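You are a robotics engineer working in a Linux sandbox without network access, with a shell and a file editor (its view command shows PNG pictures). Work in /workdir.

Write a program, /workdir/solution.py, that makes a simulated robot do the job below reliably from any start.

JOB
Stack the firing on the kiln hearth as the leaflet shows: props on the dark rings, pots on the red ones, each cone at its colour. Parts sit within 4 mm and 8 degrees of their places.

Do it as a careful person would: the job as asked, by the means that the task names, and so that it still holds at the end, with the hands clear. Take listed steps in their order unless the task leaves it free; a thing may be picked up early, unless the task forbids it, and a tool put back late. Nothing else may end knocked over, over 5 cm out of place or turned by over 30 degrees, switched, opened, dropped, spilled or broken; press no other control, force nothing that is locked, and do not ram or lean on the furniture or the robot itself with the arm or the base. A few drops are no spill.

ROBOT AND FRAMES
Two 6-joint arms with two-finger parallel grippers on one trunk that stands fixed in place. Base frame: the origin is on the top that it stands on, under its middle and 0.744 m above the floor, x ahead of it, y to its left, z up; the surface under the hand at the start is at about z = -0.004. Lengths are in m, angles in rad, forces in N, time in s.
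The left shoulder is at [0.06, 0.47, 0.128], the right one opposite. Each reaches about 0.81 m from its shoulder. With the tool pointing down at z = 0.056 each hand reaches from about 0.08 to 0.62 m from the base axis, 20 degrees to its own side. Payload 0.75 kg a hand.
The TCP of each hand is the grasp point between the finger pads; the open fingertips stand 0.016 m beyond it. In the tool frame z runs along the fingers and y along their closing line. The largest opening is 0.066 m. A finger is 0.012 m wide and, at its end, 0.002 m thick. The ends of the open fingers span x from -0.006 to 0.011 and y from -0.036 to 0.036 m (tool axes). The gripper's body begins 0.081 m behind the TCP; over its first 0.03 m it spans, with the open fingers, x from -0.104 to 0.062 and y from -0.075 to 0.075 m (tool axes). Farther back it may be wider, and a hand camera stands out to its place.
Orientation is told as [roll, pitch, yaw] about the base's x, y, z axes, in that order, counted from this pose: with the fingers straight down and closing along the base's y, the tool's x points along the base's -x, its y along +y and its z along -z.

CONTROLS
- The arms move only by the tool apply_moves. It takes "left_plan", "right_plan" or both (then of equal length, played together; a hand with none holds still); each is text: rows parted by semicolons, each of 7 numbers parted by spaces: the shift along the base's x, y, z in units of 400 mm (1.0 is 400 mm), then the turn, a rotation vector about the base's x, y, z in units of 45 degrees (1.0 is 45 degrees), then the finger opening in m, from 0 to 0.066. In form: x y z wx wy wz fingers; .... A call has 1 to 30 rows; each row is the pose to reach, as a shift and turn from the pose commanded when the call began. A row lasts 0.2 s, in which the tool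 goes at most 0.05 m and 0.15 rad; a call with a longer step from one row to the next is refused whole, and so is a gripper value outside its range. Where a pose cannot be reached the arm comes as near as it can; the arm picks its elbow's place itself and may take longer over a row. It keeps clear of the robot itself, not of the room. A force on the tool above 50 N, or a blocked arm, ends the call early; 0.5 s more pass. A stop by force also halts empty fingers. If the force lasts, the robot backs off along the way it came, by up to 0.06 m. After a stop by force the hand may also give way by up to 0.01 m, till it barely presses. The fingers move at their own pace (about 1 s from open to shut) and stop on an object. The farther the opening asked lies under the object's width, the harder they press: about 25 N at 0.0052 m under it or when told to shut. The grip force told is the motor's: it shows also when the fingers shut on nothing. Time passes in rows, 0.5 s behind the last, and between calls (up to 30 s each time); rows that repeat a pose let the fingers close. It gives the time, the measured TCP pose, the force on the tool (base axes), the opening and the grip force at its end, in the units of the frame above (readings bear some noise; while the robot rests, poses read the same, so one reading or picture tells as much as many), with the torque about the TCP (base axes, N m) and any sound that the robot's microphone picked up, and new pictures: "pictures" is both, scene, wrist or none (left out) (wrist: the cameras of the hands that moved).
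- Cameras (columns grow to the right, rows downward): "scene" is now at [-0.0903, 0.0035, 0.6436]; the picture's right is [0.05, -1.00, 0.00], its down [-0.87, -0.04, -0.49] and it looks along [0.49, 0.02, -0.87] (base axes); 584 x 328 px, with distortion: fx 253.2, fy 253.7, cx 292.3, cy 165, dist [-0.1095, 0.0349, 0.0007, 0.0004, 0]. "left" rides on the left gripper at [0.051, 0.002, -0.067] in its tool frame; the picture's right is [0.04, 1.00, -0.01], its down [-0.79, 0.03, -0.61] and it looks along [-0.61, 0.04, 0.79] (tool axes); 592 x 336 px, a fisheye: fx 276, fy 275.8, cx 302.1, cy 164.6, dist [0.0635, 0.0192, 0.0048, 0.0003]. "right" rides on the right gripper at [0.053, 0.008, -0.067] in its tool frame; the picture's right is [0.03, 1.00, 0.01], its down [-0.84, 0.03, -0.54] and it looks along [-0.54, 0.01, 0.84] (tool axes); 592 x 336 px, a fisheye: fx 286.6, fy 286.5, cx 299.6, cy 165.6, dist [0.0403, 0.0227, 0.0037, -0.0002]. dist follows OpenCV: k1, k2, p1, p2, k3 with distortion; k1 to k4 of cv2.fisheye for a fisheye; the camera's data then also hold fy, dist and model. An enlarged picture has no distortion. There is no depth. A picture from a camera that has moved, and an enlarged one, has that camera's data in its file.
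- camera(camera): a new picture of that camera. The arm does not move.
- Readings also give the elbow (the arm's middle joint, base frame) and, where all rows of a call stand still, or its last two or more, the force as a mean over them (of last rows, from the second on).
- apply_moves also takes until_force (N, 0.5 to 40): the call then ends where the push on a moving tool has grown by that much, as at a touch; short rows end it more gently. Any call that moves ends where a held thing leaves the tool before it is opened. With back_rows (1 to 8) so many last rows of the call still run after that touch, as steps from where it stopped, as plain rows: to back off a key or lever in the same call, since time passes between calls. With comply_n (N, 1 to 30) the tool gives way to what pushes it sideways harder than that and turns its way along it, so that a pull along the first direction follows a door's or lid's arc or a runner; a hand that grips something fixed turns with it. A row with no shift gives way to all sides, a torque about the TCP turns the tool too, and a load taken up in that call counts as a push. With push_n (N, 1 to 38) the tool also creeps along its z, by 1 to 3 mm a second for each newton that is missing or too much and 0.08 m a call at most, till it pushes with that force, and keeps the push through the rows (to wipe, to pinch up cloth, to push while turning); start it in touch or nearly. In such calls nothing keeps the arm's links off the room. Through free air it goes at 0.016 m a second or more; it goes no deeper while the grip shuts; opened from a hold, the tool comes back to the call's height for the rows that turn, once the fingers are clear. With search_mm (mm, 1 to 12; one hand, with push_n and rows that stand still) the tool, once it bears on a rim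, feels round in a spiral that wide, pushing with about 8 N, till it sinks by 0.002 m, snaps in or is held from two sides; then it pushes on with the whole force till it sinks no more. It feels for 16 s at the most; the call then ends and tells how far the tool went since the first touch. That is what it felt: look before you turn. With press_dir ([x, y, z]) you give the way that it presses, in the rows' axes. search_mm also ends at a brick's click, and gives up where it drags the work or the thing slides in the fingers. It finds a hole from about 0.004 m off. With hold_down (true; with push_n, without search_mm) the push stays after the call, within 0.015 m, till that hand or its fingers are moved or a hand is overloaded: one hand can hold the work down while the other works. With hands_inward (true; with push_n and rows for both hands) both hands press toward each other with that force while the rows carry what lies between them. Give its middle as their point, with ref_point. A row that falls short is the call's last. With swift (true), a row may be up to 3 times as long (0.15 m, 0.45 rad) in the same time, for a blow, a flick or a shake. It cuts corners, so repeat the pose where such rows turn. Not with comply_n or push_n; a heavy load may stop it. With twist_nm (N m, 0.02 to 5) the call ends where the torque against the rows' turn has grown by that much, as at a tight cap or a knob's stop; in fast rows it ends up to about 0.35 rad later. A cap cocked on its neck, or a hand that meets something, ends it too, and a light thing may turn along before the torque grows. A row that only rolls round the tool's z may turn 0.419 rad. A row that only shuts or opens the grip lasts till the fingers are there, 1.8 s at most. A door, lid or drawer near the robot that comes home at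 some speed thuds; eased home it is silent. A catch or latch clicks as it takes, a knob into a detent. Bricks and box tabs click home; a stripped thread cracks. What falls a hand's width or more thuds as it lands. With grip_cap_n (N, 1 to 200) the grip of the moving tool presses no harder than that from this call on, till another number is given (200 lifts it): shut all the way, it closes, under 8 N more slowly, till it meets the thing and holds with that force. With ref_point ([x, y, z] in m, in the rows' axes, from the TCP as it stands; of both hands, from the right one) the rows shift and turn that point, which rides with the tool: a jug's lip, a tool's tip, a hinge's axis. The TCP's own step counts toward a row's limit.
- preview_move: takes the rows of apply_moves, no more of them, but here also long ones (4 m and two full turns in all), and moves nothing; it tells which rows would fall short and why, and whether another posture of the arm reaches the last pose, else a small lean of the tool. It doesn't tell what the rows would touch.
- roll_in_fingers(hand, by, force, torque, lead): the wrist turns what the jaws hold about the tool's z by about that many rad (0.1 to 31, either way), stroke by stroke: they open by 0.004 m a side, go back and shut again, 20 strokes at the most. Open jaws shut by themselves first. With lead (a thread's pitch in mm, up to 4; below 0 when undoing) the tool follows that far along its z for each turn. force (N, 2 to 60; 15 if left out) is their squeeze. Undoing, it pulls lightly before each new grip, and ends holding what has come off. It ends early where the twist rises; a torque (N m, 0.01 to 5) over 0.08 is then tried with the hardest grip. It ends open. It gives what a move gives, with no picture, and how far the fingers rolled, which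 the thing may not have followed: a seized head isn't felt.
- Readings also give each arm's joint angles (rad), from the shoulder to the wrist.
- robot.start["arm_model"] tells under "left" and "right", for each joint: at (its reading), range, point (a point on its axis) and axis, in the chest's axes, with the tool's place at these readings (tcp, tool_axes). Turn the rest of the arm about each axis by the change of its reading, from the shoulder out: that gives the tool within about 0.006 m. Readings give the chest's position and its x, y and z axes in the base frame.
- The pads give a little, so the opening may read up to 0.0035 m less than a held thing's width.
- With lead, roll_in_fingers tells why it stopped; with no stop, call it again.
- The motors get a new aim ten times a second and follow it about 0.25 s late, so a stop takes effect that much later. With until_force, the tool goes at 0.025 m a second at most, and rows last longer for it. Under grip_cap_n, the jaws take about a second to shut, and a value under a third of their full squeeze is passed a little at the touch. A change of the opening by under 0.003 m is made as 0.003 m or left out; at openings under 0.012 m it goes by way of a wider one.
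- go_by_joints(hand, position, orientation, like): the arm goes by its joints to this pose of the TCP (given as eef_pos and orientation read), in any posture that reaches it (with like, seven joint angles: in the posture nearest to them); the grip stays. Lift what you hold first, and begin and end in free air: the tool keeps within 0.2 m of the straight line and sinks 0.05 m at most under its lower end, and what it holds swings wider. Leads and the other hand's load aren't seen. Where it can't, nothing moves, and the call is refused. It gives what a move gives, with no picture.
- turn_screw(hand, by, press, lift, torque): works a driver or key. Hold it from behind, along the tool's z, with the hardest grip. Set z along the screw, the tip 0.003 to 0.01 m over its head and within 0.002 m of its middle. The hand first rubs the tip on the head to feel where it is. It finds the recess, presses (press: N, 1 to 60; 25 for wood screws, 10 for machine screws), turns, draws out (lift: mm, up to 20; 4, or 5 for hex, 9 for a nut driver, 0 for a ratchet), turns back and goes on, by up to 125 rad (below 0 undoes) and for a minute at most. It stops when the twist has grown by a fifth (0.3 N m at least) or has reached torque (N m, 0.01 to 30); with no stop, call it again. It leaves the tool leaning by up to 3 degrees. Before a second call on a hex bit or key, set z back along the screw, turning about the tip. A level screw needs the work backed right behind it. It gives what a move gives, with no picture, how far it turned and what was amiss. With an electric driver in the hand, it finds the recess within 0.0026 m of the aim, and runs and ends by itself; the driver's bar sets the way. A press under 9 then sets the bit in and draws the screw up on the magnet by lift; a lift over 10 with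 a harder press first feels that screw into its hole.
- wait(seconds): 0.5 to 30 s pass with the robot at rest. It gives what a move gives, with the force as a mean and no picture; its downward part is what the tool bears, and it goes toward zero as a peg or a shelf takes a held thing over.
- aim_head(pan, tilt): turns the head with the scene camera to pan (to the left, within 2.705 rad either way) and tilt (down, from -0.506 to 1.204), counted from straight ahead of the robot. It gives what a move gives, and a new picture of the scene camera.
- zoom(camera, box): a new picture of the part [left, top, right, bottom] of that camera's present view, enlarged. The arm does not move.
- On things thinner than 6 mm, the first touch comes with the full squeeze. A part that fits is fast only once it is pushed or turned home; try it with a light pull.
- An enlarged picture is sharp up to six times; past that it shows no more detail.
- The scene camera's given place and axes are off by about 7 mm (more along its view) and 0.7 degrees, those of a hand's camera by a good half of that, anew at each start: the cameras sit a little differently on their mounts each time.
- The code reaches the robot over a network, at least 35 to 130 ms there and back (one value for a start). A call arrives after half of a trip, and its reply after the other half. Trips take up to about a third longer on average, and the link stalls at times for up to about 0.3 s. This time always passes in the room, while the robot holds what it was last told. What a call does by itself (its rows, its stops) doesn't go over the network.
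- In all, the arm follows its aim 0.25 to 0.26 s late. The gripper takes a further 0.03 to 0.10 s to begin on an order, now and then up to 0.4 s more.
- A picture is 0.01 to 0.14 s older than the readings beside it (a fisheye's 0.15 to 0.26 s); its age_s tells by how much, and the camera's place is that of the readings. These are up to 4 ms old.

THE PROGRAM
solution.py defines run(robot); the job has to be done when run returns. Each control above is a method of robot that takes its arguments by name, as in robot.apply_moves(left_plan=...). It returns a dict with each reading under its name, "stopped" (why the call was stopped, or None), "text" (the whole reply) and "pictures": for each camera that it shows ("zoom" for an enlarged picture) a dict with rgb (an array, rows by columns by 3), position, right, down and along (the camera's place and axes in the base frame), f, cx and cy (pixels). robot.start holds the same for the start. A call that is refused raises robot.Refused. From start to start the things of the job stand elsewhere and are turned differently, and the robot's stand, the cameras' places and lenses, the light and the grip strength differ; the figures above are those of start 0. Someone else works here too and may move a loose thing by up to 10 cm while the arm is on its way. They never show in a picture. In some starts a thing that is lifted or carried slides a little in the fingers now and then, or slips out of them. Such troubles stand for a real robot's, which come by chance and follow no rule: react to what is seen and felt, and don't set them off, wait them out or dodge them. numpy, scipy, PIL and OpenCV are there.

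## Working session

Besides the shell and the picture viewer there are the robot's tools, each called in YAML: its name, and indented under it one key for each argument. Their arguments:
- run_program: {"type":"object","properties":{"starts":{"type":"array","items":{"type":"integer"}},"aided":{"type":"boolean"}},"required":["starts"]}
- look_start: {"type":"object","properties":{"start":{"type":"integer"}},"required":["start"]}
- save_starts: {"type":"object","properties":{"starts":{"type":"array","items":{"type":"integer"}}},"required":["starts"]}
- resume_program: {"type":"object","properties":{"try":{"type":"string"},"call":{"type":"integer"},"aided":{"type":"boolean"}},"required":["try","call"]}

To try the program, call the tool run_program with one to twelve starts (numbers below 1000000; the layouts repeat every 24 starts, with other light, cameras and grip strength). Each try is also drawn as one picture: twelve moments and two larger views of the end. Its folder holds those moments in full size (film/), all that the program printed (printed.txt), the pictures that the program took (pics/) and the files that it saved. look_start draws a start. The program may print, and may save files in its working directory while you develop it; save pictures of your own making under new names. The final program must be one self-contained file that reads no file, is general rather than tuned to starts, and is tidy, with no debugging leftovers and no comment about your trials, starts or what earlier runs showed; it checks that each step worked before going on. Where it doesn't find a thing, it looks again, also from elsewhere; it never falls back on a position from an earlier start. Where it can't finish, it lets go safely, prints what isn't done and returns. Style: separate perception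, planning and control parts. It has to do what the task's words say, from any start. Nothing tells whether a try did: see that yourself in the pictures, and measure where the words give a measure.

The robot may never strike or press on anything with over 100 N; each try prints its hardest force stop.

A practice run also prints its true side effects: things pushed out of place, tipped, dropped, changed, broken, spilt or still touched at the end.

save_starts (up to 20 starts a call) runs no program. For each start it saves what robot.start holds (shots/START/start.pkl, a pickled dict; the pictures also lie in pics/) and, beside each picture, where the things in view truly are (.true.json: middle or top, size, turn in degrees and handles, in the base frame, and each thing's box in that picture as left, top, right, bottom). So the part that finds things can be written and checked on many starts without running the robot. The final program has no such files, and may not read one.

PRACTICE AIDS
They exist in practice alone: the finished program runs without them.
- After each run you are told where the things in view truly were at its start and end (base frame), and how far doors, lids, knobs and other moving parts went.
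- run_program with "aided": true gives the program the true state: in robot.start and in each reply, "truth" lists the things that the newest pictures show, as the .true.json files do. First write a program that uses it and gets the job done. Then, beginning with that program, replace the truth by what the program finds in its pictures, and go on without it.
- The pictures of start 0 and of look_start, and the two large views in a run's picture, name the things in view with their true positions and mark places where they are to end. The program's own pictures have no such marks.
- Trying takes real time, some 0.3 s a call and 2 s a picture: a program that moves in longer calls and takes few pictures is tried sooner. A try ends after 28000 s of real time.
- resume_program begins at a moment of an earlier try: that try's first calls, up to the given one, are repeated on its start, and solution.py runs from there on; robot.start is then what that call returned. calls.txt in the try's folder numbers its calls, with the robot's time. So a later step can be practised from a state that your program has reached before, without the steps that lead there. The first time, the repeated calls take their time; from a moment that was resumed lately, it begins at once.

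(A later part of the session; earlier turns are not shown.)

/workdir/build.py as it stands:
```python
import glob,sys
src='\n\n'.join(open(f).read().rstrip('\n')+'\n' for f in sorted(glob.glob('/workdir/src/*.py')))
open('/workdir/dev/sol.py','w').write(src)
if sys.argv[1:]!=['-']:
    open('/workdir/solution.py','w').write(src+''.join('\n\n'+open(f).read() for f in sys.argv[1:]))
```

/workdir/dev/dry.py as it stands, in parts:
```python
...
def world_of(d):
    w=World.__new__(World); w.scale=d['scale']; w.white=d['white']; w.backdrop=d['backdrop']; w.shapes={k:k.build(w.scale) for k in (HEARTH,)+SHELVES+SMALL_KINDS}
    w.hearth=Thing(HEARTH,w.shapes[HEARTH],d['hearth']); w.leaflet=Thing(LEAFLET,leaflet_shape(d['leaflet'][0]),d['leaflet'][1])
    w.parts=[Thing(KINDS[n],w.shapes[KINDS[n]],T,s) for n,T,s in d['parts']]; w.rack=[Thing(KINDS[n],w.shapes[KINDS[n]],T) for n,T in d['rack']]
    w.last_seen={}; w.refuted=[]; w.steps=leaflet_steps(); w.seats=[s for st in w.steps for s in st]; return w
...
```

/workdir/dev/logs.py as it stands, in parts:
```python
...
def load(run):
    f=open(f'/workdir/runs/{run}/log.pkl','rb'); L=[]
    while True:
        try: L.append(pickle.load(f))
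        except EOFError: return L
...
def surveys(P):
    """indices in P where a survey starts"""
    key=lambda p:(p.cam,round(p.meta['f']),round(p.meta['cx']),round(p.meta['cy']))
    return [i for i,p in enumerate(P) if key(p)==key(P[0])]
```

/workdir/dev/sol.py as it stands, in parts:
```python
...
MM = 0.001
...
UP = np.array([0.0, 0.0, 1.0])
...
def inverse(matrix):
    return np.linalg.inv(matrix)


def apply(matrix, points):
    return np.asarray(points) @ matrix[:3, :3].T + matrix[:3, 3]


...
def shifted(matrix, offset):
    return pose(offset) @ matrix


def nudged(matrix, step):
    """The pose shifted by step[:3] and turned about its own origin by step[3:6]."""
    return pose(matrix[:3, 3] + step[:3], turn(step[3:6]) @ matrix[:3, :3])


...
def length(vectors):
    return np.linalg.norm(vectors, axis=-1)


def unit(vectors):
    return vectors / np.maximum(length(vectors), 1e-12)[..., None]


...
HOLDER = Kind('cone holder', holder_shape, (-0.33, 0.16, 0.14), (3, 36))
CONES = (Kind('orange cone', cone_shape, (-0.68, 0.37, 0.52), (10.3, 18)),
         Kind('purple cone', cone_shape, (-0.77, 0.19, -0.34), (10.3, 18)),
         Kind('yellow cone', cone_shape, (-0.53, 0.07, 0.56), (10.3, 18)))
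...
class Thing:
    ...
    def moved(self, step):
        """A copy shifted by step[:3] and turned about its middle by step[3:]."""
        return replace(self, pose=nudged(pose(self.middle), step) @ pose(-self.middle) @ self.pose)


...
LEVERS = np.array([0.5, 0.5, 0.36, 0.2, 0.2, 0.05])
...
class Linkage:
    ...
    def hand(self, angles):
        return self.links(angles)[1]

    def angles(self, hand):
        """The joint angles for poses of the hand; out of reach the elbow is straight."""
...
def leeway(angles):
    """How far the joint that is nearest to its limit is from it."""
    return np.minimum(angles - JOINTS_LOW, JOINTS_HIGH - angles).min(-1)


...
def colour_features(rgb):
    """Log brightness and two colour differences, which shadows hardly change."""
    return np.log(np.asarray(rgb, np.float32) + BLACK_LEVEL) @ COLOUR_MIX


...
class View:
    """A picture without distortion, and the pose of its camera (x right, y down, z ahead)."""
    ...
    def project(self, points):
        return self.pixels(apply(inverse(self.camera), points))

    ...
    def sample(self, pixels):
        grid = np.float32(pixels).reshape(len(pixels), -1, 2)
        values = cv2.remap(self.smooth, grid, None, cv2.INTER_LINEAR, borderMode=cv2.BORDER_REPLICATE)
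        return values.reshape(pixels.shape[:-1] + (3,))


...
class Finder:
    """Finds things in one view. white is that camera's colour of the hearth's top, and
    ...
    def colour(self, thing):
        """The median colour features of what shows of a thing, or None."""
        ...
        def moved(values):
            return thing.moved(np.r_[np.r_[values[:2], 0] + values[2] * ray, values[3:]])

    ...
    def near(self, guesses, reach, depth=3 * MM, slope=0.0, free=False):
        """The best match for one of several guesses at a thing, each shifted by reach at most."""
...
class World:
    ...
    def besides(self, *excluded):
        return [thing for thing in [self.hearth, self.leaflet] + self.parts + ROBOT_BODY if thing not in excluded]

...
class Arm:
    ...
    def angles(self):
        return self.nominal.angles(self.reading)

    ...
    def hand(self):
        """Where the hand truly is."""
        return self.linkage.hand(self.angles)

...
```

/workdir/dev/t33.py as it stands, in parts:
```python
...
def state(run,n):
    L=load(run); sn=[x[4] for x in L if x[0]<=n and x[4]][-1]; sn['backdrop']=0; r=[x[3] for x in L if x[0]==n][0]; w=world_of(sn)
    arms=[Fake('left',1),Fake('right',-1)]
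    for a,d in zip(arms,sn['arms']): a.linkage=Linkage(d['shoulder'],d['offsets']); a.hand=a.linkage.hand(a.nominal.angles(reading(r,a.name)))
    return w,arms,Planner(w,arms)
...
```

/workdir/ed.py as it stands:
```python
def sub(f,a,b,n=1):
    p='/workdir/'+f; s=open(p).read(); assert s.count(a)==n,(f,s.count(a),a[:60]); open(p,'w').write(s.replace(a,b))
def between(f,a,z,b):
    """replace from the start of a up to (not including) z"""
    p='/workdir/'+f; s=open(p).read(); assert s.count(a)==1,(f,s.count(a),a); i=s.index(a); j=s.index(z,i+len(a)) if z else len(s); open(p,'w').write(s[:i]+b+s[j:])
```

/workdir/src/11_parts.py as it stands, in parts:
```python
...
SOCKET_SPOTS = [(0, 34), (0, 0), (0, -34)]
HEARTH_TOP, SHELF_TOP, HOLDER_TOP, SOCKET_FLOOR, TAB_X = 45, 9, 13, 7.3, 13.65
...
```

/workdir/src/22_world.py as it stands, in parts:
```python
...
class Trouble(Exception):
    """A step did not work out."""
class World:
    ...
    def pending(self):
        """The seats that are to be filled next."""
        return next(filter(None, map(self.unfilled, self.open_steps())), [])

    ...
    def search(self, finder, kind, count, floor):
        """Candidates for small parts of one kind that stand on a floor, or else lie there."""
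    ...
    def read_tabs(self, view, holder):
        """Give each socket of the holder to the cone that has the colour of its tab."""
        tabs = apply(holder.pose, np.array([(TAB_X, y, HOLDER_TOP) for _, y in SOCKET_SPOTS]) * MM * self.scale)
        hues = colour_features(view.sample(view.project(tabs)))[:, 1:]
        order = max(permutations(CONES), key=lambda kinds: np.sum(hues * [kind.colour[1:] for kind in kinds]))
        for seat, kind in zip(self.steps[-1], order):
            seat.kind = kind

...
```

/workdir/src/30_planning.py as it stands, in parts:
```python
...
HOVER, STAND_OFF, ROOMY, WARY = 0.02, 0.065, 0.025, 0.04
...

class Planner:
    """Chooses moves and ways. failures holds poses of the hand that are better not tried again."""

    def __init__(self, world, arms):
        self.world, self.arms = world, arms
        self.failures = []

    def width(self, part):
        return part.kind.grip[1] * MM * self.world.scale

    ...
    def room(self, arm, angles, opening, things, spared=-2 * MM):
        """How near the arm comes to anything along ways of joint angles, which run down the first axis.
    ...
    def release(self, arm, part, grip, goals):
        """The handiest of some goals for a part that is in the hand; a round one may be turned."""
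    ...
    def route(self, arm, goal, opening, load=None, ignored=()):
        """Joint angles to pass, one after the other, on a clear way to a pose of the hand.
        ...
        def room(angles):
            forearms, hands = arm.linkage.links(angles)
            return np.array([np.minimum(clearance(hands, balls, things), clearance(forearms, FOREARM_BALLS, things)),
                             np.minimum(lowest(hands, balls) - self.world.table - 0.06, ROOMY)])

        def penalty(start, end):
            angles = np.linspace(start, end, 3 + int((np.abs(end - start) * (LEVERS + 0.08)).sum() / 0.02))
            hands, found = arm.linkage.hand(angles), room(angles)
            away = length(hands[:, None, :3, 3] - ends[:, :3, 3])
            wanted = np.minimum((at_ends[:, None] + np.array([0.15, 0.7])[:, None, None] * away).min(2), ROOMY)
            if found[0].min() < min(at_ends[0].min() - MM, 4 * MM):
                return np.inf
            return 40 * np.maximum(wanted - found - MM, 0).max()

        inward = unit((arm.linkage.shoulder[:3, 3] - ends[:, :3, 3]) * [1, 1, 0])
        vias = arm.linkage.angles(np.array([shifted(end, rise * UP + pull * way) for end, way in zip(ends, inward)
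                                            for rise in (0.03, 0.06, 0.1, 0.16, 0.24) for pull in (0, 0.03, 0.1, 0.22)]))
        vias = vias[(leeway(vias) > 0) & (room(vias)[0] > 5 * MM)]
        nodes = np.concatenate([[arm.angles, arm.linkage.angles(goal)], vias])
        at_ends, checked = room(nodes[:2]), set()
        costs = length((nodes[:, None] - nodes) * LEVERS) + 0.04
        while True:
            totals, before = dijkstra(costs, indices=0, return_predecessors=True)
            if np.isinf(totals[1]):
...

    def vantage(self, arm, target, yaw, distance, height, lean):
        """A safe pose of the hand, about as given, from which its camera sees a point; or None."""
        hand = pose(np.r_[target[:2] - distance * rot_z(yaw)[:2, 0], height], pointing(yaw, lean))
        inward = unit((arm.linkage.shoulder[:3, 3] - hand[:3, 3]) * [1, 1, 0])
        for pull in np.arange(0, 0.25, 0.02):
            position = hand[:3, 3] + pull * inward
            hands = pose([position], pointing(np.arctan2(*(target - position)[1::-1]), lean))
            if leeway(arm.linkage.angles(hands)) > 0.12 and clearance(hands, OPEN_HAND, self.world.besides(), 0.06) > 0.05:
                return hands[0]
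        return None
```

```bash
cd /workdir && cat > /tmp/e11.py <<'E'
import sys; sys.path.insert(0,'/workdir')
from ed import *
between('src/30_planning.py',"        inward = unit((arm.linkage.shoulder[:3, 3] - ends[:, :3, 3]) * [1, 1, 0])\n        vias =","    def vantage(",
'''        nodes = np.array([arm.angles, arm.linkage.angles(goal)])
        at_ends = room(nodes)
        for hands in waypoints(ends, arm.linkage.shoulder):
            vias = arm.linkage.angles(hands)
            nodes = np.r_[nodes, vias[(leeway(vias) > 0) & (room(vias)[0] > 5 * MM)]]
            way = shortest_way(nodes, penalty)
            if way:
                return nodes[way[1:]]
        raise Trouble(f'there is no clear way for the {arm.name} arm')

''')
sub('src/30_planning.py','''class Planner:
''','''def waypoints(ends, shoulder):
    """Batches of poses near the ends of a way: first above them and toward the shoulder, then all about them."""
    inward = unit((shoulder[:3, 3] - ends[:, :3, 3]) * [1, 1, 0])
    yield np.array([shifted(end, rise * UP + pull * way) for end, way in zip(ends, inward)
                    for rise in (0.03, 0.06, 0.1, 0.16, 0.24) for pull in (0, 0.03, 0.1, 0.22)])
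    for steps in np.random.default_rng(0).normal((0, 0, 1, 0, 0, 0), (1, 1, 0.7, 2, 2, 2), (3, 60, 6)):
        yield np.array([nudged(end, size * step) for end in ends for step, size in zip(steps, cycle((0.02, 0.04, 0.1)))])


def shortest_way(nodes, penalty):
    """The indices of the joint angles to pass from the first to the second, or None.

    A leg's penalty is reckoned only once the leg is part of the best way so far."""
    costs, checked = length((nodes[:, None] - nodes) * LEVERS) + 0.04, set()
    while True:
        totals, before = dijkstra(costs, indices=0, return_predecessors=True)
        if np.isinf(totals[1]):
            return None
        way = [1]
        while way[0] != 0:
            way.insert(0, before[way[0]])
        fresh = set(zip(way, way[1:])) - checked
        if not fresh:
            return way
        for start, end in fresh:
            costs[start, end] += penalty(nodes[start], nodes[end])
        checked |= fresh


class Planner:
''')
sub('src/22_world.py',"""        order = max(permutations(CONES), key=lambda kinds: np.sum(hues * [kind.colour[1:] for kind in kinds]))
""","""        order = max(permutations(CONES), key=lambda kinds: np.sum(hues * [kind.colour[1:] for kind in kinds]))
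""")
E
python3 /tmp/e11.py; python3 build.py -; cat ed.py; sed -n '/def route/,/def vantage/p' src/30_planning.py | tail -16; cd dev; cat > t34.py <<'E'
from t33 import *
w,arms,P=state('032_start80',653); a=arms[0]; t=time.time()
print(a.linkage.hand(P.route(a,a.rest,0.004))[:,:3,3],time.time()-t)
w,arms,P=state('032_start127',442); a=arms[1]
part=min(w.parts,key=lambda p:length(p.middle-a.hand[:3,3])); grip=inverse(shifted(part.pose,0.02*UP))@a.hand
goal=P.release(a,part,grip,[w.goal(w.pending()[0])]); H=shifted(goal@grip,HOVER*UP)
hull, skin = part.shape.hull, part.shape.skin
ld = apply(inverse(grip), np.r_[hull[::1 + len(hull) // 40], skin[::2]]); t=time.time()
print(a.linkage.hand(P.route(a,H,0.034,ld,[part]))[:,:3,3],time.time()-t)
E
python3 t34.py
```

```text
def sub(f,a,b,n=1):
    p='/workdir/'+f; s=open(p).read(); assert s.count(a)==n,(f,s.count(a),a[:60]); open(p,'w').write(s.replace(a,b))
def between(f,a,z,b):
    """replace from the start of a up to (not including) z"""
    p='/workdir/'+f; s=open(p).read(); assert s.count(a)==1,(f,s.count(a),a); i=s.index(a); j=s.index(z,i+len(a)) if z else len(s); open(p,'w').write(s[:i]+b+s[j:])
            wanted = np.minimum((at_ends[:, None] + np.array([0.15, 0.7])[:, None, None] * away).min(2), ROOMY)
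            if found[0].min() < min(at_ends[0].min() - MM, 4 * MM):
                return np.inf
            return 40 * np.maximum(wanted - found - MM, 0).max()

        nodes = np.array([arm.angles, arm.linkage.angles(goal)])
        at_ends = room(nodes)
        for hands in waypoints(ends, arm.linkage.shoulder):
            vias = arm.linkage.angles(hands)
            nodes = np.r_[nodes, vias[(leeway(vias) > 0) & (room(vias)[0] > 5 * MM)]]
            way = shortest_way(nodes, penalty)
            if way:
                return nodes[way[1:]]
        raise Trouble(f'there is no clear way for the {arm.name} arm')

    def vantage(self, arm, target, yaw, distance, height, lean):
[[-0.093  0.106  0.107]
 [ 0.073  0.185  0.192]
 [ 0.3    0.5    0.28 ]] 6.477221250534058
[[ 0.277 -0.354  0.111]
 [ 0.369  0.012  0.233]
 [ 0.36   0.086  0.17 ]
 [ 0.386  0.059  0.144]] 3.6432783603668213
```

```bash
cd /workdir/dev && cat ../src/11_parts.py | sed -n '1,90p' && cat > t35.py <<'E'
from logs import *
D=pickle.load(open('/tmp/surveys.pkl','rb'))
for run,(sn,va) in D.items():
    w=world_of(sn); v=View(*va); h=[p for p in w.parts if p.kind is HOLDER][0]; f=Finder(v,None,w.besides(h)); out=[]
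    for g in (h,h.moved([0,0,0,0,0,np.pi])):
        s=f.near([g],0.006,0)
        tabs = apply(s.pose, np.array([(TAB_X, y, HOLDER_TOP) for _, y in SOCKET_SPOTS]) * MM * w.scale)
        hues = colour_features(v.sample(v.project(tabs)))[:, 1:]; hues=hues-hues.mean(0)
        sc=[np.sum(hues * [kind.colour[1:] for kind in kinds]) for kinds in permutations(CONES)]
        out.append('%.2f tabs %.3f next %.3f'%(s.score,sc[0],max(sc[1:])))
    print(run,out)
E
python3 t35.py
```

```text
# The hearth and the shelves have x toward their single dark ring.
PROP_SPOTS = [(-102, 44), (-102, -44), (102, 0)]
CUP_SPOTS = [(-38, 36), (38, 36), (-38, -36), (38, -36)]
VASE_SPOTS = [(-63, 0), (63, 0)]
JAR_SPOT, HOLDER_SPOT = (74, 0), (-80, 0)
SOCKET_SPOTS = [(0, 34), (0, 0), (0, -34)]
HEARTH_TOP, SHELF_TOP, HOLDER_TOP, SOCKET_FLOOR, TAB_X = 45, 9, 13, 7.3, 13.65
LEDGE_SPOTS = list(product((-30, -5, 20), (-45, 45), [SHELF_TOP]))
SHORT_PROP, TALL_PROP, JAR_TOP, LID_PLUG, CONE_FOOT = 50, 66, 38, 7, 16.2
PAINT = 1.6
LEAFLET_LEAN = 30 * DEG


def rings(spots, radius, z):
    return [(circle(radius, z, x, y, 40), UP, PAINT) for x, y in spots]


def hearth_shape(scale):
    rim, top = rectangle(290.8, 170.6, HEARTH_TOP - 0.5), rectangle(289.8, 169.6, HEARTH_TOP)
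    marks = rings(PROP_SPOTS, 14.6, HEARTH_TOP) + rings(CUP_SPOTS, 23, HEARTH_TOP)
    faces = walls(rim - 8 * UP, rim) + walls(rim, top) + [top]
    return Shape(faces, marks, block(rectangle(298, 178, 0), rim - 8 * UP), scale, 6)


def shelf_shape(marks, scale):
    top = rectangle(240, 125, SHELF_TOP)
    slots = [rectangle(24, 44, SHELF_TOP, x) for x in (-27, 27)]
    inside = pierced(top, slots, 0) + [face for slot in slots for face in walls(slot, slot * [1, 1, 0])]
    borders = [(path, UP, 0) for path in slots + [top]]
    return Shape(block(top * [1, 1, 0], top)[:-1], marks + borders, inside, scale, 5)


def beige_shelf_shape(scale):
    return shelf_shape(rings(PROP_SPOTS, 14.6, SHELF_TOP) + rings(VASE_SPOTS, 20, SHELF_TOP), scale)


def grey_shelf_shape(scale):
    frame = (rectangle(40, 110, SHELF_TOP, *HOLDER_SPOT), UP, PAINT)
    return shelf_shape(rings([JAR_SPOT], 26, SHELF_TOP) + [frame], scale)


def prop_shape(height):
    return lambda scale: Shape(lathe([(0, 0), (13, 0.5), (13, height - 0.9), (5.8, height), (5.8, 1)]),
                               scale=scale)


def pot_shape(foot, profile, hollow):
    """A pot whose glaze begins at the first point of its profile."""
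    glaze = circle(profile[0][0] + 0.05, profile[0][1])
    mark = (glaze, unit(unit(glaze * [1, 1, 0]) - 0.3 * UP), 0)
    return lambda scale: Shape(lathe([(0, 0), (foot, 0)] + profile), [mark],
                               lathe(profile[-1:] + hollow), scale, 2.5)


cup_shape = pot_shape(16.1, [(18.7, 6), (21, 13.3), (22, 40), (18.5, 40), (18.3, 14)], [(13, 6), (0, 6)])
jar_shape = pot_shape(21, [(23.2, 5.6), (24.8, 10), (25, 38), (21, 38), (21, 10)], [(16, 6), (0, 6)])
vase_shape = pot_shape(14.6, [(17.5, 6.8), (18.8, 11.3), (19, 30), (11.1, 44.5), (10.3, 51.4), (13, 56),
                              (11.3, 58), (7, 48)], [(7, 8), (0, 8)])


def lid_shape(scale):
    return Shape(lathe([(0, LID_PLUG), (25, LID_PLUG), (25, 10), (7, 14), (8.2, 22), (6, 27), (0, 27)]),
                 plain=lathe([(0, 0), (19, 0), (19, LID_PLUG)]), scale=scale)


def holder_shape(scale):
    top = rectangle(36, 106, HOLDER_TOP)
    mouths, floors = ([trapezium(19.6, 21.6, 14.7, z, *spot) for spot in SOCKET_SPOTS[::-1]]
                      for z in (HOLDER_TOP, SOCKET_FLOOR))
    tabs = [rectangle(5.2, 16.1, HOLDER_TOP, TAB_X, y) for _, y in SOCKET_SPOTS]
    borders = [(path, UP, 0) for path in [top] + mouths + floors + tabs]
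    return Shape(block(top * [1, 1, 0], top)[:-1], borders, pierced(top, mouths, 1), scale)


def cone_shape(scale):
    def triangle(back, front, half, z):
        return np.array([[back, -half, z], [front, 0, z], [back, half, z]])

    foot = block(trapezium(18, 20, 13, 1.8), trapezium(18, 20, 13, CONE_FOOT))
    spike = block(triangle(-7.5, 8, 8.55, CONE_FOOT), triangle(5, 8.55, 2.05, 60))
    chamfer = block(trapezium(14.4, 15.6, 10, 0), trapezium(18, 20, 13, 1.8))
    return Shape(foot + spike, plain=chamfer, scale=scale, spacing=1.2)


def leaflet_shape(width):
    """The leaflet's board, which leans back toward its own +y."""
    slope = np.array([0, np.sin(LEAFLET_LEAN), np.cos(LEAFLET_LEAN)])
    face = np.array([[side * width / 2, 0, 0] + rise * slope
                     for side, rise in ((-1, 0), (1, 0), (1, 330), (-1, 330))])
    return Shape([], [(face, np.cross([1, 0, 0], slope), 0)], block(face + [0, 80, 0], face), spacing=4)
017_start0 ['0.95 tabs 0.478 next 0.405', '0.69 tabs -0.009 next 0.010']
017_start1 ['0.97 tabs 0.556 next 0.467', '0.69 tabs -0.005 next 0.011']
019_start11 ['0.96 tabs 0.549 next 0.467', '0.75 tabs 0.003 next 0.009']
018_start2 ['0.99 tabs 0.534 next 0.451', '0.68 tabs -0.004 next 0.007']
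018_start3 ['0.90 tabs 0.427 next 0.354', '0.70 tabs -0.004 next 0.006']
018_start4 ['0.96 tabs 0.487 next 0.404', '0.69 tabs -0.008 next 0.009']
018_start5 ['0.93 tabs 0.520 next 0.438', '0.65 tabs 0.008 next 0.006']
018_start9 ['0.99 tabs 0.580 next 0.493', '0.67 tabs -0.002 next 0.009']
019_start6 ['0.91 tabs 0.527 next 0.453', '0.63 tabs 0.003 next 0.014']
019_start8 ['0.86 tabs 0.589 next 0.495', '0.62 tabs -0.001 next 0.004']
021_start26 ['0.99 tabs 0.643 next 0.553', '0.69 tabs 0.006 next 0.008']
021_start29 ['0.98 tabs 0.606 next 0.518', '0.72 tabs -0.002 next 0.003']
021_start30 ['0.94 tabs 0.606 next 0.517', '0.63 tabs -0.002 next 0.004']
021_start31 ['0.95 tabs 0.346 next 0.236', '0.73 tabs -0.000 next 0.008']
021_start32 ['0.81 tabs 0.568 next 0.481', '0.58 tabs -0.006 next 0.007']
021_start34 ['0.99 tabs 0.655 next 0.566', '0.70 tabs -0.004 next 0.010']
021_start35 ['0.94 tabs 0.545 next 0.460', '0.73 tabs 0.000 next 0.012']
023_start48 ['0.92 tabs 0.537 next 0.451', '0.67 tabs -0.005 next 0.006']
023_start49 ['0.99 tabs 0.560 next 0.467', '0.68 tabs 0.001 next 0.009']
023_start51 ['0.92 tabs 0.542 next 0.461', '0.66 tabs -0.004 next 0.004']
023_start52 ['0.97 tabs 0.476 next 0.393', '0.76 tabs -0.011 next 0.008']
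023_start57 ['0.99 tabs 0.567 next 0.478', '0.65 tabs 0.000 next 0.010']
025_start72 ['0.96 tabs 0.476 next 0.396', '0.72 tabs -0.006 next 0.010']
025_start75 ['0.93 tabs 0.487 next 0.408', '0.71 tabs -0.003 next 0.015']
025_start77 ['0.94 tabs 0.546 next 0.462', '0.66 tabs -0.005 next 0.003']
032_start107 ['0.94 tabs 0.527 next 0.449', '0.70 tabs 0.002 next 0.006']
032_start121 ['0.98 tabs 0.520 next 0.443', '0.70 tabs -0.001 next 0.007']
032_start127 ['0.94 tabs 0.332 next 0.236', '0.74 tabs -0.002 next 0.006']
032_start150 ['0.93 tabs 0.541 next 0.464', '0.62 tabs 0.008 next 0.007']
032_start171 ['0.92 tabs 0.510 next 0.427', '0.71 tabs 0.002 next 0.007']
032_start80 ['0.84 tabs 0.561 next 0.484', '0.60 tabs 0.018 next 0.019']
```

```bash
cd /workdir && cat > /tmp/e12.py <<'E'
import sys; sys.path.insert(0,'/workdir')
from ed import *
sub('src/22_world.py','''        """Give each socket of the holder to the cone that has the colour of its tab."""
''','''        """Give each socket of the holder to the cone of its tab's colour; in doubt, go by the leaflet."""
        def agreement(kinds):
            return np.sum(hues * [kind.colour[1:] for kind in kinds]) + 0.02 * (kinds == CONES)

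''')
sub('src/22_world.py','''        order = max(permutations(CONES), key=lambda kinds: np.sum(hues * [kind.colour[1:] for kind in kinds]))
        for seat, kind in zip(self.steps[-1], order):
''','''        for seat, kind in zip(self.steps[-1], max(permutations(CONES), key=agreement)):
''')
E
python3 /tmp/e12.py; cat > dev/basestat.py <<'E'
import re,glob,sys,numpy as np,collections
R=collections.defaultdict(list)
for r in sys.argv[1:]:
    kind=None
    for l in open(r+'/notes.txt'):
        m=re.search(r'MOVE (.*?) (left|right)',l)
        if m: kind=m.group(1)
        m=re.search(r'\[(\d+) .* base (.*?) (\d\.\d\d) \[(.*?)\] \[(.*?)\]',l)
        if m: R[(m.group(2),kind.split()[-1])].append((float(m.group(3)),*map(float,m.group(4).split()),r[5:],m.group(1)))
for k,L in R.items():
    A=np.array([x[:4] for x in L]); d=np.linalg.norm(A[:,1:3],axis=1); i=np.argsort(-d)[:3]
    print(k,len(L),'score p5/50 %.2f %.2f'%tuple(np.percentile(A[:,0],[5,50])),'shift p50/95 %.1f %.1f'%tuple(np.percentile(d,[50,95])),[(L[j][0],round(float(d[j]),1))+L[j][4:] for j in i])
E
python3 dev/basestat.py runs/021_* runs/025_* runs/032_* 2>&1 | tail -20; cat dev/putstat.py
```

```text
('hearth', 'prop') 94 score p5/50 0.39 0.57 shift p50/95 0.7 1.2 [(0.43, 1.5, '021_start30', '64'), (0.48, 1.5, '021_start30', '62'), (0.29, 1.4, '025_start75', '64')]
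('hearth', 'cup') 125 score p5/50 0.43 0.66 shift p50/95 0.4 0.9 [(0.42, 1.4, '025_start72', '244'), (0.62, 1.3, '032_start150', '242'), (0.65, 1.3, '032_start150', '244')]
('hearth', 'shelf') 64 score p5/50 0.00 0.37 shift p50/95 0.4 0.7 [(0.52, 0.7, '021_start30', '320'), (0.56, 0.7, '021_start35', '262'), (0.0, 0.7, '032_start80', '319')]
('beige shelf', 'prop') 96 score p5/50 0.63 0.83 shift p50/95 0.9 1.6 [(0.86, 1.9, '021_start35', '316'), (0.8, 1.7, '032_start150', '325'), (0.84, 1.7, '032_start150', '323')]
('beige shelf', 'vase') 61 score p5/50 0.32 0.75 shift p50/95 0.6 1.2 [(0.52, 1.5, '021_start31', '369'), (0.5, 1.4, '025_start72', '410'), (0.97, 1.4, '021_start26', '397')]
('grey shelf', 'jar') 32 score p5/50 0.33 0.71 shift p50/95 1.0 1.4 [(0.97, 2.1, '025_start75', '539'), (0.75, 1.4, '025_start75', '541'), (0.8, 1.3, '032_start107', '474')]
('grey shelf', 'holder') 33 score p5/50 0.21 0.40 shift p50/95 0.6 1.2 [(0.69, 1.8, '021_start30', '627'), (0.41, 1.5, '021_start30', '629'), (0.23, 0.9, '021_start31', '554')]
('jar', 'lid') 28 score p5/50 0.00 0.89 shift p50/95 0.8 1.4 [(0.91, 1.5, '021_start35', '562'), (0.97, 1.4, '021_start34', '523'), (0.89, 1.4, '021_start34', '521')]
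('cone holder', 'cone') 81 score p5/50 0.73 0.84 shift p50/95 0.6 1.2 [(0.8, 1.5, '021_start35', '718'), (0.92, 1.4, '021_start30', '745'), (0.84, 1.3, '021_start35', '628')]
import sys,numpy as np,collections
np.set_printoptions(precision=2,suppress=True)
D=collections.defaultdict(list)
for r in sys.argv[1:]:
    for l in open(r+'/notes.txt'):
        if '] PUT' in l:
            w=l.split('] PUT')[1].split()
            if w[1]=='1': D[w[0]].append([float(v) for v in w[2:]])
for k,v in D.items():
    v=np.array(v); rel,aim,seen=v[:,:2],v[:,3:5],v[:,6:8]; n=lambda a:np.linalg.norm(a,axis=1); f=lambda a:'%.2f/%.2f'%(np.sqrt((n(a)**2).mean()),n(a).max())
    print('%-7s n%3d'%(k,len(v)),'seen',f(seen),'without base corr',f(seen-aim),'half',f(seen-aim/2),'steer',f(rel-aim),'seen-rel',f(seen-rel),'aim',f(aim),'dz %.1f+-%.1f'%((v[:,2]-v[:,5]).mean(),(v[:,2]-v[:,5]).std()))
```

```bash
cd /workdir && python3 build.py dev/debug.py
```

```text
(no output)
```

run_program:
  starts: [80,171,102,96,152,200,147,122]
  aided: true

```text
start 80: the program ran to its end; ended at 1993 s after 1302 calls; force stops 0; side effects: none; picture: runs/033_start80/film.png
truly, at the start (base frame, m): short prop middle [0.225, 0.037, 0.018], turned -102.0 degrees; short prop middle [0.099, 0.062, 0.018], turned 50.0 degrees; short prop middle [0.113, 0.015, 0.018], turned 88.0 degrees; tall prop middle [0.188, -0.168, 0.025], turned 33.0 degrees; tall prop middle [0.249, -0.166, 0.025], turned -125.0 degrees; tall prop middle [0.221, -0.251, 0.025], turned -144.0 degrees; beige kiln shelf middle [0.423, 0.279, 0.012], turned -85.0 degrees; grey kiln shelf middle [0.259, 0.282, 0.012], turned -98.0 degrees; tasting cup middle [0.47, -0.374, 0.013], turned -12.0 degrees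; tasting cup middle [0.343, -0.321, 0.013], turned -4.0 degrees; tasting cup middle [0.29, -0.441, 0.013], turned 165.0 degrees; tasting cup middle [0.416, -0.494, 0.013], turned 63.0 degrees; bud vase middle [0.378, -0.376, 0.021], turned -169.0 degrees; bud vase middle [0.428, -0.293, 0.021], turned -70.0 degrees; salt jar middle [0.253, -0.061, 0.012], turned -85.0 degrees; salt jar lid middle [0.161, -0.338, 0.007], turned -123.0 degrees
truly, at the end (base frame, m): short prop middle [0.335, 0.043, 0.06], turned -86.0 degrees; short prop middle [0.38, -0.154, 0.06], turned -137.0 degrees; tall prop middle [0.335, 0.042, 0.125], turned -63.0 degrees; tall prop middle [0.381, -0.155, 0.125], turned -160.0 degrees; beige kiln shelf middle [0.379, -0.056, 0.089], turned -89.0 degrees; grey kiln shelf middle [0.379, -0.056, 0.161], turned -89.0 degrees; tasting cup middle [0.344, -0.019, 0.056], turned 109.0 degrees; tasting cup middle [0.415, -0.018, 0.056], turned 64.0 degrees; tasting cup middle [0.414, -0.092, 0.056], turned -150.0 degrees; tasting cup middle [0.345, -0.093, 0.056], turned -161.0 degrees; bud vase middle [0.378, 0.005, 0.12], turned -168.0 degrees; bud vase middle [0.382, -0.117, 0.12], turned -12.0 degrees; salt jar middle [0.381, -0.126, 0.184], turned -100.0 degrees; salt jar lid middle [0.381, -0.126, 0.209], turned 13.0 degrees; cone plaque middle [0.379, 0.022, 0.172], turned -89.0 degrees; yellow cone middle [0.346, 0.021, 0.202], turned -89.0 degrees
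The firing is stacked.
calls 1302 cpu 147

start 171: the program ran to its end; ended at 4188 s after 1245 calls; force stops 0; side effects: none; picture: runs/033_start171/film.png
truly, at the start (base frame, m): short prop middle [0.128, -0.113, 0.015], turned 52.0 degrees; short prop middle [0.193, 0.076, 0.015], turned -155.0 degrees; short prop middle [0.167, -0.031, 0.015], turned -67.0 degrees; tall prop middle [0.243, -0.05, 0.022], turned -127.0 degrees; tall prop middle [0.141, 0.101, 0.022], turned 117.0 degrees; tall prop middle [0.26, -0.198, 0.022], turned -124.0 degrees; beige kiln shelf middle [0.245, 0.298, 0.007], turned -90.0 degrees; grey kiln shelf middle [0.424, 0.276, 0.006], turned -101.0 degrees; tasting cup middle [0.413, -0.205, 0.011], turned 0.0 degrees; tasting cup middle [0.112, -0.332, 0.011], turned 71.0 degrees; tasting cup middle [0.417, -0.269, 0.011], turned -15.0 degrees; tasting cup middle [0.298, -0.435, 0.011], turned -119.0 degrees; bud vase middle [0.502, -0.304, 0.018], turned -90.0 degrees; bud vase middle [0.254, 0.01, 0.018], turned -1.0 degrees; salt jar middle [0.309, -0.273, 0.01], turned -95.0 degrees; salt jar lid middle [0.502, -0.181, 0.004], turned 60.0 degrees
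truly, at the end (base frame, m): short prop middle [0.38, -0.106, 0.056], turned 104.0 degrees; short prop middle [0.361, 0.089, 0.056], turned 164.0 degrees; short prop middle [0.442, 0.08, 0.056], turned -89.0 degrees; tall prop middle [0.444, 0.079, 0.118], turned -168.0 degrees; tall prop middle [0.362, 0.088, 0.118], turned -2.0 degrees; tall prop middle [0.382, -0.106, 0.118], turned -59.0 degrees; beige kiln shelf middle [0.392, -0.011, 0.083], turned -96.0 degrees; grey kiln shelf middle [0.525, -0.088, 0.009], turned -96.0 degrees; tasting cup middle [0.422, -0.05, 0.051], turned -49.0 degrees; tasting cup middle [0.43, 0.021, 0.051], turned -29.0 degrees; tasting cup middle [0.354, -0.042, 0.051], turned 108.0 degrees; tasting cup middle [0.363, 0.027, 0.051], turned -108.0 degrees; bud vase middle [-0.042, -0.062, 0.008], turned -46.0 degrees; bud vase middle [0.4, 0.048, 0.114], turned 132.0 degrees; salt jar middle [0.309, -0.273, 0.01], turned -95.0 degrees; salt jar lid middle [0.462, -0.182, 0.004], turned 37.0 degrees
Setback: the short prop is not where it was.
Setback: the grey shelf is not where it was.
Setback: the tall prop is not where it was.
Setback: the tall prop is not where it was.
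Setback: no vase is to be found.
Setback: no vase is to be found.
Setback: no vase is to be found.
Setback: no vase is to be found.
Setback: no vase is to be found.
Setback: no vase is to be found.
Stopped, as the same step has failed again and again. Not in place: vase, grey shelf, jar, cone holder, lid, orange cone, purple cone, yellow cone
calls 1245 cpu 4533

start 102: the program ran to its end; ended at 1289 s after 859 calls; force stops 0; side effects: none; picture: runs/033_start102/film.png
truly, at the start (base frame, m): short prop middle [0.113, 0.15, 0.021], turned -171.0 degrees; short prop middle [0.209, 0.181, 0.021], turned -41.0 degrees; short prop middle [0.111, 0.204, 0.021], turned 63.0 degrees; tall prop middle [0.178, 0.051, 0.029], turned -158.0 degrees; tall prop middle [0.184, -0.095, 0.029], turned 5.0 degrees; tall prop middle [0.205, 0.015, 0.029], turned -10.0 degrees; beige kiln shelf middle [0.259, 0.46, 0.013], turned -114.0 degrees; grey kiln shelf middle [0.432, 0.414, 0.012], turned -104.0 degrees; tasting cup middle [0.419, -0.32, 0.016], turned 27.0 degrees; tasting cup middle [0.368, -0.272, 0.016], turned -131.0 degrees; tasting cup middle [0.322, -0.129, 0.016], turned 119.0 degrees; tasting cup middle [0.133, -0.216, 0.016], turned -65.0 degrees; bud vase middle [0.147, -0.34, 0.024], turned -25.0 degrees; bud vase middle [0.357, -0.337, 0.024], turned 63.0 degrees; salt jar middle [0.298, -0.374, 0.015], turned -113.0 degrees; salt jar lid middle [0.482, -0.092, 0.009], turned 151.0 degrees
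truly, at the end (base frame, m): short prop middle [0.313, 0.194, 0.066], turned -145.0 degrees; short prop middle [0.346, -0.018, 0.066], turned 83.0 degrees; tall prop middle [0.346, -0.018, 0.135], turned -13.0 degrees; tall prop middle [0.314, 0.194, 0.135], turned -73.0 degrees; beige kiln shelf middle [0.352, 0.086, 0.096], turned -93.0 degrees; grey kiln shelf middle [0.352, 0.084, 0.173], turned -93.0 degrees; tasting cup middle [0.388, 0.045, 0.061], turned -105.0 degrees; tasting cup middle [0.32, 0.129, 0.061], turned 24.0 degrees; tasting cup middle [0.391, 0.121, 0.061], turned 78.0 degrees; tasting cup middle [0.313, 0.049, 0.061], turned 81.0 degrees; bud vase middle [0.348, 0.021, 0.13], turned -177.0 degrees; salt jar middle [0.348, 0.009, 0.197], turned -146.0 degrees; salt jar lid middle [0.347, 0.009, 0.224], turned 73.0 degrees; cone plaque middle [0.358, 0.166, 0.185], turned -94.0 degrees; yellow cone middle [0.323, 0.168, 0.217], turned -93.0 degrees; purple cone middle [0.358, 0.166, 0.217], turned -93.0 degrees
Setback: the left arm did not get there: stopped in row 6 (left hand): the held thing left the tool.
Setback: the left arm did not get there: stopped in row 7 (left hand): the held thing left the tool.
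Setback: the fingers do not get around the lid.
The firing is stacked.
calls 859 cpu 119

start 96: the program ran to its end; ended at 1127 s after 732 calls; force stops 0; side effects: none; picture: runs/033_start96/film.png
truly, at the start (base frame, m): short prop middle [0.198, 0.061, 0.02], turned 98.0 degrees; short prop middle [0.236, 0.036, 0.02], turned -59.0 degrees; short prop middle [0.118, 0.022, 0.02], turned -133.0 degrees; tall prop middle [0.442, -0.166, 0.028], turned -154.0 degrees; tall prop middle [0.474, -0.128, 0.028], turned -32.0 degrees; tall prop middle [0.099, -0.026, 0.028], turned -21.0 degrees; beige kiln shelf middle [0.278, 0.381, 0.014], turned -83.0 degrees; grey kiln shelf middle [0.434, 0.373, 0.014], turned -83.0 degrees; tasting cup middle [0.503, -0.066, 0.015], turned 156.0 degrees; tasting cup middle [0.534, -0.202, 0.015], turned 167.0 degrees; tasting cup middle [0.068, -0.137, 0.015], turned 74.0 degrees; tasting cup middle [0.25, -0.086, 0.015], turned 20.0 degrees; bud vase middle [0.157, 0.332, 0.023], turned -69.0 degrees; bud vase middle [0.503, -0.336, 0.023], turned -155.0 degrees; salt jar middle [0.355, -0.283, 0.014], turned 102.0 degrees; salt jar lid middle [0.294, -0.169, 0.009], turned 72.0 degrees
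truly, at the end (base frame, m): short prop middle [0.32, 0.168, 0.063], turned 122.0 degrees; short prop middle [0.406, 0.17, 0.063], turned -88.0 degrees; short prop middle [0.371, -0.029, 0.063], turned -42.0 degrees; tall prop middle [0.322, 0.166, 0.128], turned -175.0 degrees; tall prop middle [0.371, -0.031, 0.128], turned -24.0 degrees; beige kiln shelf middle [0.367, 0.069, 0.092], turned -88.0 degrees; grey kiln shelf middle [0.367, 0.068, 0.165], turned -89.0 degrees; tasting cup middle [0.334, 0.03, 0.058], turned 121.0 degrees; tasting cup middle [0.405, 0.033, 0.058], turned 149.0 degrees; tasting cup middle [0.331, 0.105, 0.058], turned 144.0 degrees; tasting cup middle [0.4, 0.107, 0.058], turned -32.0 degrees; bud vase middle [0.366, 0.13, 0.124], turned -96.0 degrees; bud vase middle [0.369, 0.008, 0.124], turned 57.0 degrees; salt jar middle [0.371, -0.004, 0.188], turned -172.0 degrees; salt jar lid middle [0.371, -0.004, 0.213], turned 141.0 degrees; cone plaque middle [0.364, 0.145, 0.176], turned -89.0 degrees
Setback: the vase is not where it was.
The firing is stacked.
calls 732 cpu 80

start 152: the program ran to its end; ended at 3610 s after 2383 calls; force stops 0; side effects: none; picture: runs/033_start152/film.png
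truly, at the start (base frame, m): short prop middle [0.225, 0.037, 0.018], turned -102.0 degrees; short prop middle [0.099, 0.062, 0.018], turned 50.0 degrees; short prop middle [0.113, 0.015, 0.018], turned 88.0 degrees; tall prop middle [0.188, -0.168, 0.025], turned 33.0 degrees; tall prop middle [0.249, -0.166, 0.025], turned -125.0 degrees; tall prop middle [0.221, -0.251, 0.025], turned -144.0 degrees; beige kiln shelf middle [0.423, 0.279, 0.012], turned -85.0 degrees; grey kiln shelf middle [0.259, 0.282, 0.012], turned -98.0 degrees; tasting cup middle [0.47, -0.374, 0.013], turned -12.0 degrees; tasting cup middle [0.343, -0.321, 0.013], turned -4.0 degrees; tasting cup middle [0.29, -0.441, 0.013], turned 165.0 degrees; tasting cup middle [0.416, -0.494, 0.013], turned 63.0 degrees; bud vase middle [0.378, -0.376, 0.021], turned -169.0 degrees; bud vase middle [0.428, -0.293, 0.021], turned -70.0 degrees; salt jar middle [0.253, -0.061, 0.012], turned -85.0 degrees; salt jar lid middle [0.161, -0.338, 0.007], turned -123.0 degrees
truly, at the end (base frame, m): short prop middle [0.336, 0.042, 0.06], turned -87.0 degrees; short prop middle [0.382, -0.155, 0.06], turned -137.0 degrees; tall prop middle [0.337, 0.043, 0.125], turned -64.0 degrees; tall prop middle [0.382, -0.155, 0.125], turned -159.0 degrees; beige kiln shelf middle [0.38, -0.055, 0.089], turned -90.0 degrees; grey kiln shelf middle [0.379, -0.055, 0.161], turned -88.0 degrees; tasting cup middle [0.345, -0.093, 0.056], turned 56.0 degrees; tasting cup middle [0.415, -0.017, 0.056], turned 64.0 degrees; tasting cup middle [0.416, -0.093, 0.056], turned -165.0 degrees; tasting cup middle [0.344, -0.021, 0.056], turned 26.0 degrees; bud vase middle [0.379, 0.006, 0.12], turned -168.0 degrees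; bud vase middle [0.382, -0.116, 0.12], turned -11.0 degrees; salt jar middle [0.381, -0.126, 0.184], turned -24.0 degrees; salt jar lid middle [0.381, -0.126, 0.209], turned 10.0 degrees; cone plaque middle [0.377, 0.02, 0.172], turned -89.0 degrees; yellow cone middle [0.345, 0.019, 0.202], turned -89.0 degrees
Setback: the yellow cone does not go into its place.
Setback: the purple cone does not go into its place.
The firing is stacked.
calls 2383 cpu 243

start 200: the program ran to its end; ended at 1316 s after 818 calls; force stops 0; side effects: none; picture: runs/033_start200/film.png
truly, at the start (base frame, m): short prop middle [0.225, 0.037, 0.018], turned -102.0 degrees; short prop middle [0.099, 0.062, 0.018], turned 50.0 degrees; short prop middle [0.113, 0.015, 0.018], turned 88.0 degrees; tall prop middle [0.188, -0.168, 0.025], turned 33.0 degrees; tall prop middle [0.249, -0.166, 0.025], turned -125.0 degrees; tall prop middle [0.221, -0.251, 0.025], turned -144.0 degrees; beige kiln shelf middle [0.423, 0.279, 0.012], turned -85.0 degrees; grey kiln shelf middle [0.259, 0.282, 0.012], turned -98.0 degrees; tasting cup middle [0.47, -0.374, 0.013], turned -12.0 degrees; tasting cup middle [0.343, -0.321, 0.013], turned -4.0 degrees; tasting cup middle [0.29, -0.441, 0.013], turned 165.0 degrees; tasting cup middle [0.416, -0.495, 0.013], turned 63.0 degrees; bud vase middle [0.378, -0.377, 0.021], turned -169.0 degrees; bud vase middle [0.428, -0.293, 0.021], turned -70.0 degrees; salt jar middle [0.253, -0.061, 0.012], turned -85.0 degrees; salt jar lid middle [0.161, -0.338, 0.007], turned -123.0 degrees
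truly, at the end (base frame, m): short prop middle [0.335, 0.044, 0.06], turned -86.0 degrees; short prop middle [0.38, -0.154, 0.06], turned -135.0 degrees; tall prop middle [0.334, 0.042, 0.125], turned -64.0 degrees; tall prop middle [0.38, -0.155, 0.125], turned -159.0 degrees; beige kiln shelf middle [0.378, -0.056, 0.089], turned -89.0 degrees; grey kiln shelf middle [0.38, -0.056, 0.161], turned -89.0 degrees; tasting cup middle [0.344, -0.019, 0.056], turned -63.0 degrees; tasting cup middle [0.413, -0.018, 0.056], turned 65.0 degrees; tasting cup middle [0.346, -0.093, 0.056], turned -74.0 degrees; tasting cup middle [0.415, -0.092, 0.056], turned 126.0 degrees; bud vase middle [0.377, 0.005, 0.12], turned -167.0 degrees; bud vase middle [0.379, -0.117, 0.12], turned -10.0 degrees; salt jar middle [0.38, -0.126, 0.184], turned -92.0 degrees; salt jar lid middle [0.379, -0.126, 0.209], turned 21.0 degrees; cone plaque middle [0.378, 0.022, 0.172], turned -88.0 degrees; yellow cone middle [0.346, 0.02, 0.202], turned -88.0 degrees
Setback: the grey shelf is not where it was.
The firing is stacked.
calls 818 cpu 124

start 147: the program ran to its end; ended at 1374 s after 937 calls; force stops 0; side effects: none; picture: runs/033_start147/film.png
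truly, at the start (base frame, m): short prop middle [0.128, -0.113, 0.015], turned 52.0 degrees; short prop middle [0.193, 0.076, 0.015], turned -155.0 degrees; short prop middle [0.167, -0.031, 0.015], turned -67.0 degrees; tall prop middle [0.243, -0.05, 0.022], turned -127.0 degrees; tall prop middle [0.141, 0.101, 0.022], turned 117.0 degrees; tall prop middle [0.26, -0.198, 0.022], turned -124.0 degrees; beige kiln shelf middle [0.245, 0.298, 0.007], turned -90.0 degrees; grey kiln shelf middle [0.424, 0.276, 0.006], turned -101.0 degrees; tasting cup middle [0.413, -0.205, 0.011], turned 0.0 degrees; tasting cup middle [0.112, -0.332, 0.011], turned 71.0 degrees; tasting cup middle [0.417, -0.269, 0.011], turned -15.0 degrees; tasting cup middle [0.298, -0.435, 0.011], turned -119.0 degrees; bud vase middle [0.502, -0.304, 0.018], turned -90.0 degrees; bud vase middle [0.254, 0.01, 0.018], turned -1.0 degrees; salt jar middle [0.309, -0.273, 0.01], turned -95.0 degrees; salt jar lid middle [0.502, -0.181, 0.004], turned 60.0 degrees
truly, at the end (base frame, m): short prop middle [0.383, -0.105, 0.056], turned 106.0 degrees; short prop middle [0.36, 0.089, 0.056], turned 175.0 degrees; short prop middle [0.443, 0.08, 0.056], turned -81.0 degrees; tall prop middle [0.444, 0.079, 0.118], turned -96.0 degrees; tall prop middle [0.362, 0.088, 0.118], turned 161.0 degrees; tall prop middle [0.381, -0.105, 0.118], turned -132.0 degrees; beige kiln shelf middle [0.392, -0.01, 0.083], turned -97.0 degrees; grey kiln shelf middle [0.392, -0.01, 0.153], turned -96.0 degrees; tasting cup middle [0.422, -0.05, 0.051], turned -37.0 degrees; tasting cup middle [0.429, 0.021, 0.051], turned -85.0 degrees; tasting cup middle [0.354, -0.043, 0.051], turned 21.0 degrees; tasting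 cup middle [0.362, 0.028, 0.051], turned -111.0 degrees; bud vase middle [0.385, -0.068, 0.114], turned -37.0 degrees; bud vase middle [0.398, 0.049, 0.114], turned 68.0 degrees; salt jar middle [0.385, -0.078, 0.175], turned -131.0 degrees; salt jar lid middle [0.385, -0.078, 0.199], turned 30.0 degrees
The firing is stacked.
calls 937 cpu 106

start 122: the program ran to its end; ended at 1163 s after 778 calls; force stops 0; side effects: none; picture: runs/033_start122/film.png
truly, at the start (base frame, m): short prop middle [0.24, 0.099, 0.024], turned -144.0 degrees; short prop middle [0.144, 0.046, 0.024], turned 81.0 degrees; short prop middle [0.311, -0.228, 0.024], turned -108.0 degrees; tall prop middle [0.214, 0.159, 0.032], turned 14.0 degrees; tall prop middle [0.169, 0.301, 0.032], turned 80.0 degrees; tall prop middle [0.517, -0.074, 0.032], turned -142.0 degrees; beige kiln shelf middle [0.502, 0.331, 0.017], turned 95.0 degrees; grey kiln shelf middle [0.316, 0.4, 0.017], turned 89.0 degrees; tasting cup middle [0.338, -0.313, 0.019], turned -74.0 degrees; tasting cup middle [0.402, -0.192, 0.019], turned 145.0 degrees; tasting cup middle [0.094, -0.239, 0.019], turned 109.0 degrees; tasting cup middle [0.521, 0.003, 0.019], turned 54.0 degrees; bud vase middle [0.487, -0.324, 0.027], turned 21.0 degrees; bud vase middle [0.402, -0.414, 0.027], turned -140.0 degrees; salt jar middle [0.346, -0.381, 0.018], turned -102.0 degrees; salt jar lid middle [0.184, -0.039, 0.012], turned -88.0 degrees
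truly, at the end (base frame, m): short prop middle [0.433, 0.13, 0.07], turned -140.0 degrees; short prop middle [0.34, 0.136, 0.07], turned 63.0 degrees; short prop middle [0.373, -0.082, 0.07], turned -75.0 degrees; tall prop middle [0.433, 0.131, 0.14], turned 33.0 degrees; tall prop middle [0.342, 0.136, 0.14], turned 91.0 degrees; tall prop middle [0.373, -0.08, 0.14], turned -168.0 degrees; beige kiln shelf middle [0.379, 0.027, 0.101], turned -94.0 degrees; grey kiln shelf middle [0.38, 0.026, 0.179], turned -94.0 degrees; tasting cup middle [0.345, 0.069, 0.065], turned 31.0 degrees; tasting cup middle [0.416, -0.017, 0.065], turned 161.0 degrees; tasting cup middle [0.34, -0.011, 0.065], turned 179.0 degrees; tasting cup middle [0.421, 0.065, 0.065], turned 103.0 degrees; bud vase middle [0.385, 0.093, 0.135], turned 153.0 degrees; bud vase middle [0.375, -0.04, 0.135], turned 124.0 degrees; salt jar middle [0.376, -0.05, 0.204], turned -15.0 degrees; salt jar lid middle [0.376, -0.05, 0.231], turned -47.0 degrees
Setback: the fingers do not get around the cup.
The firing is stacked.
calls 778 cpu 85
```

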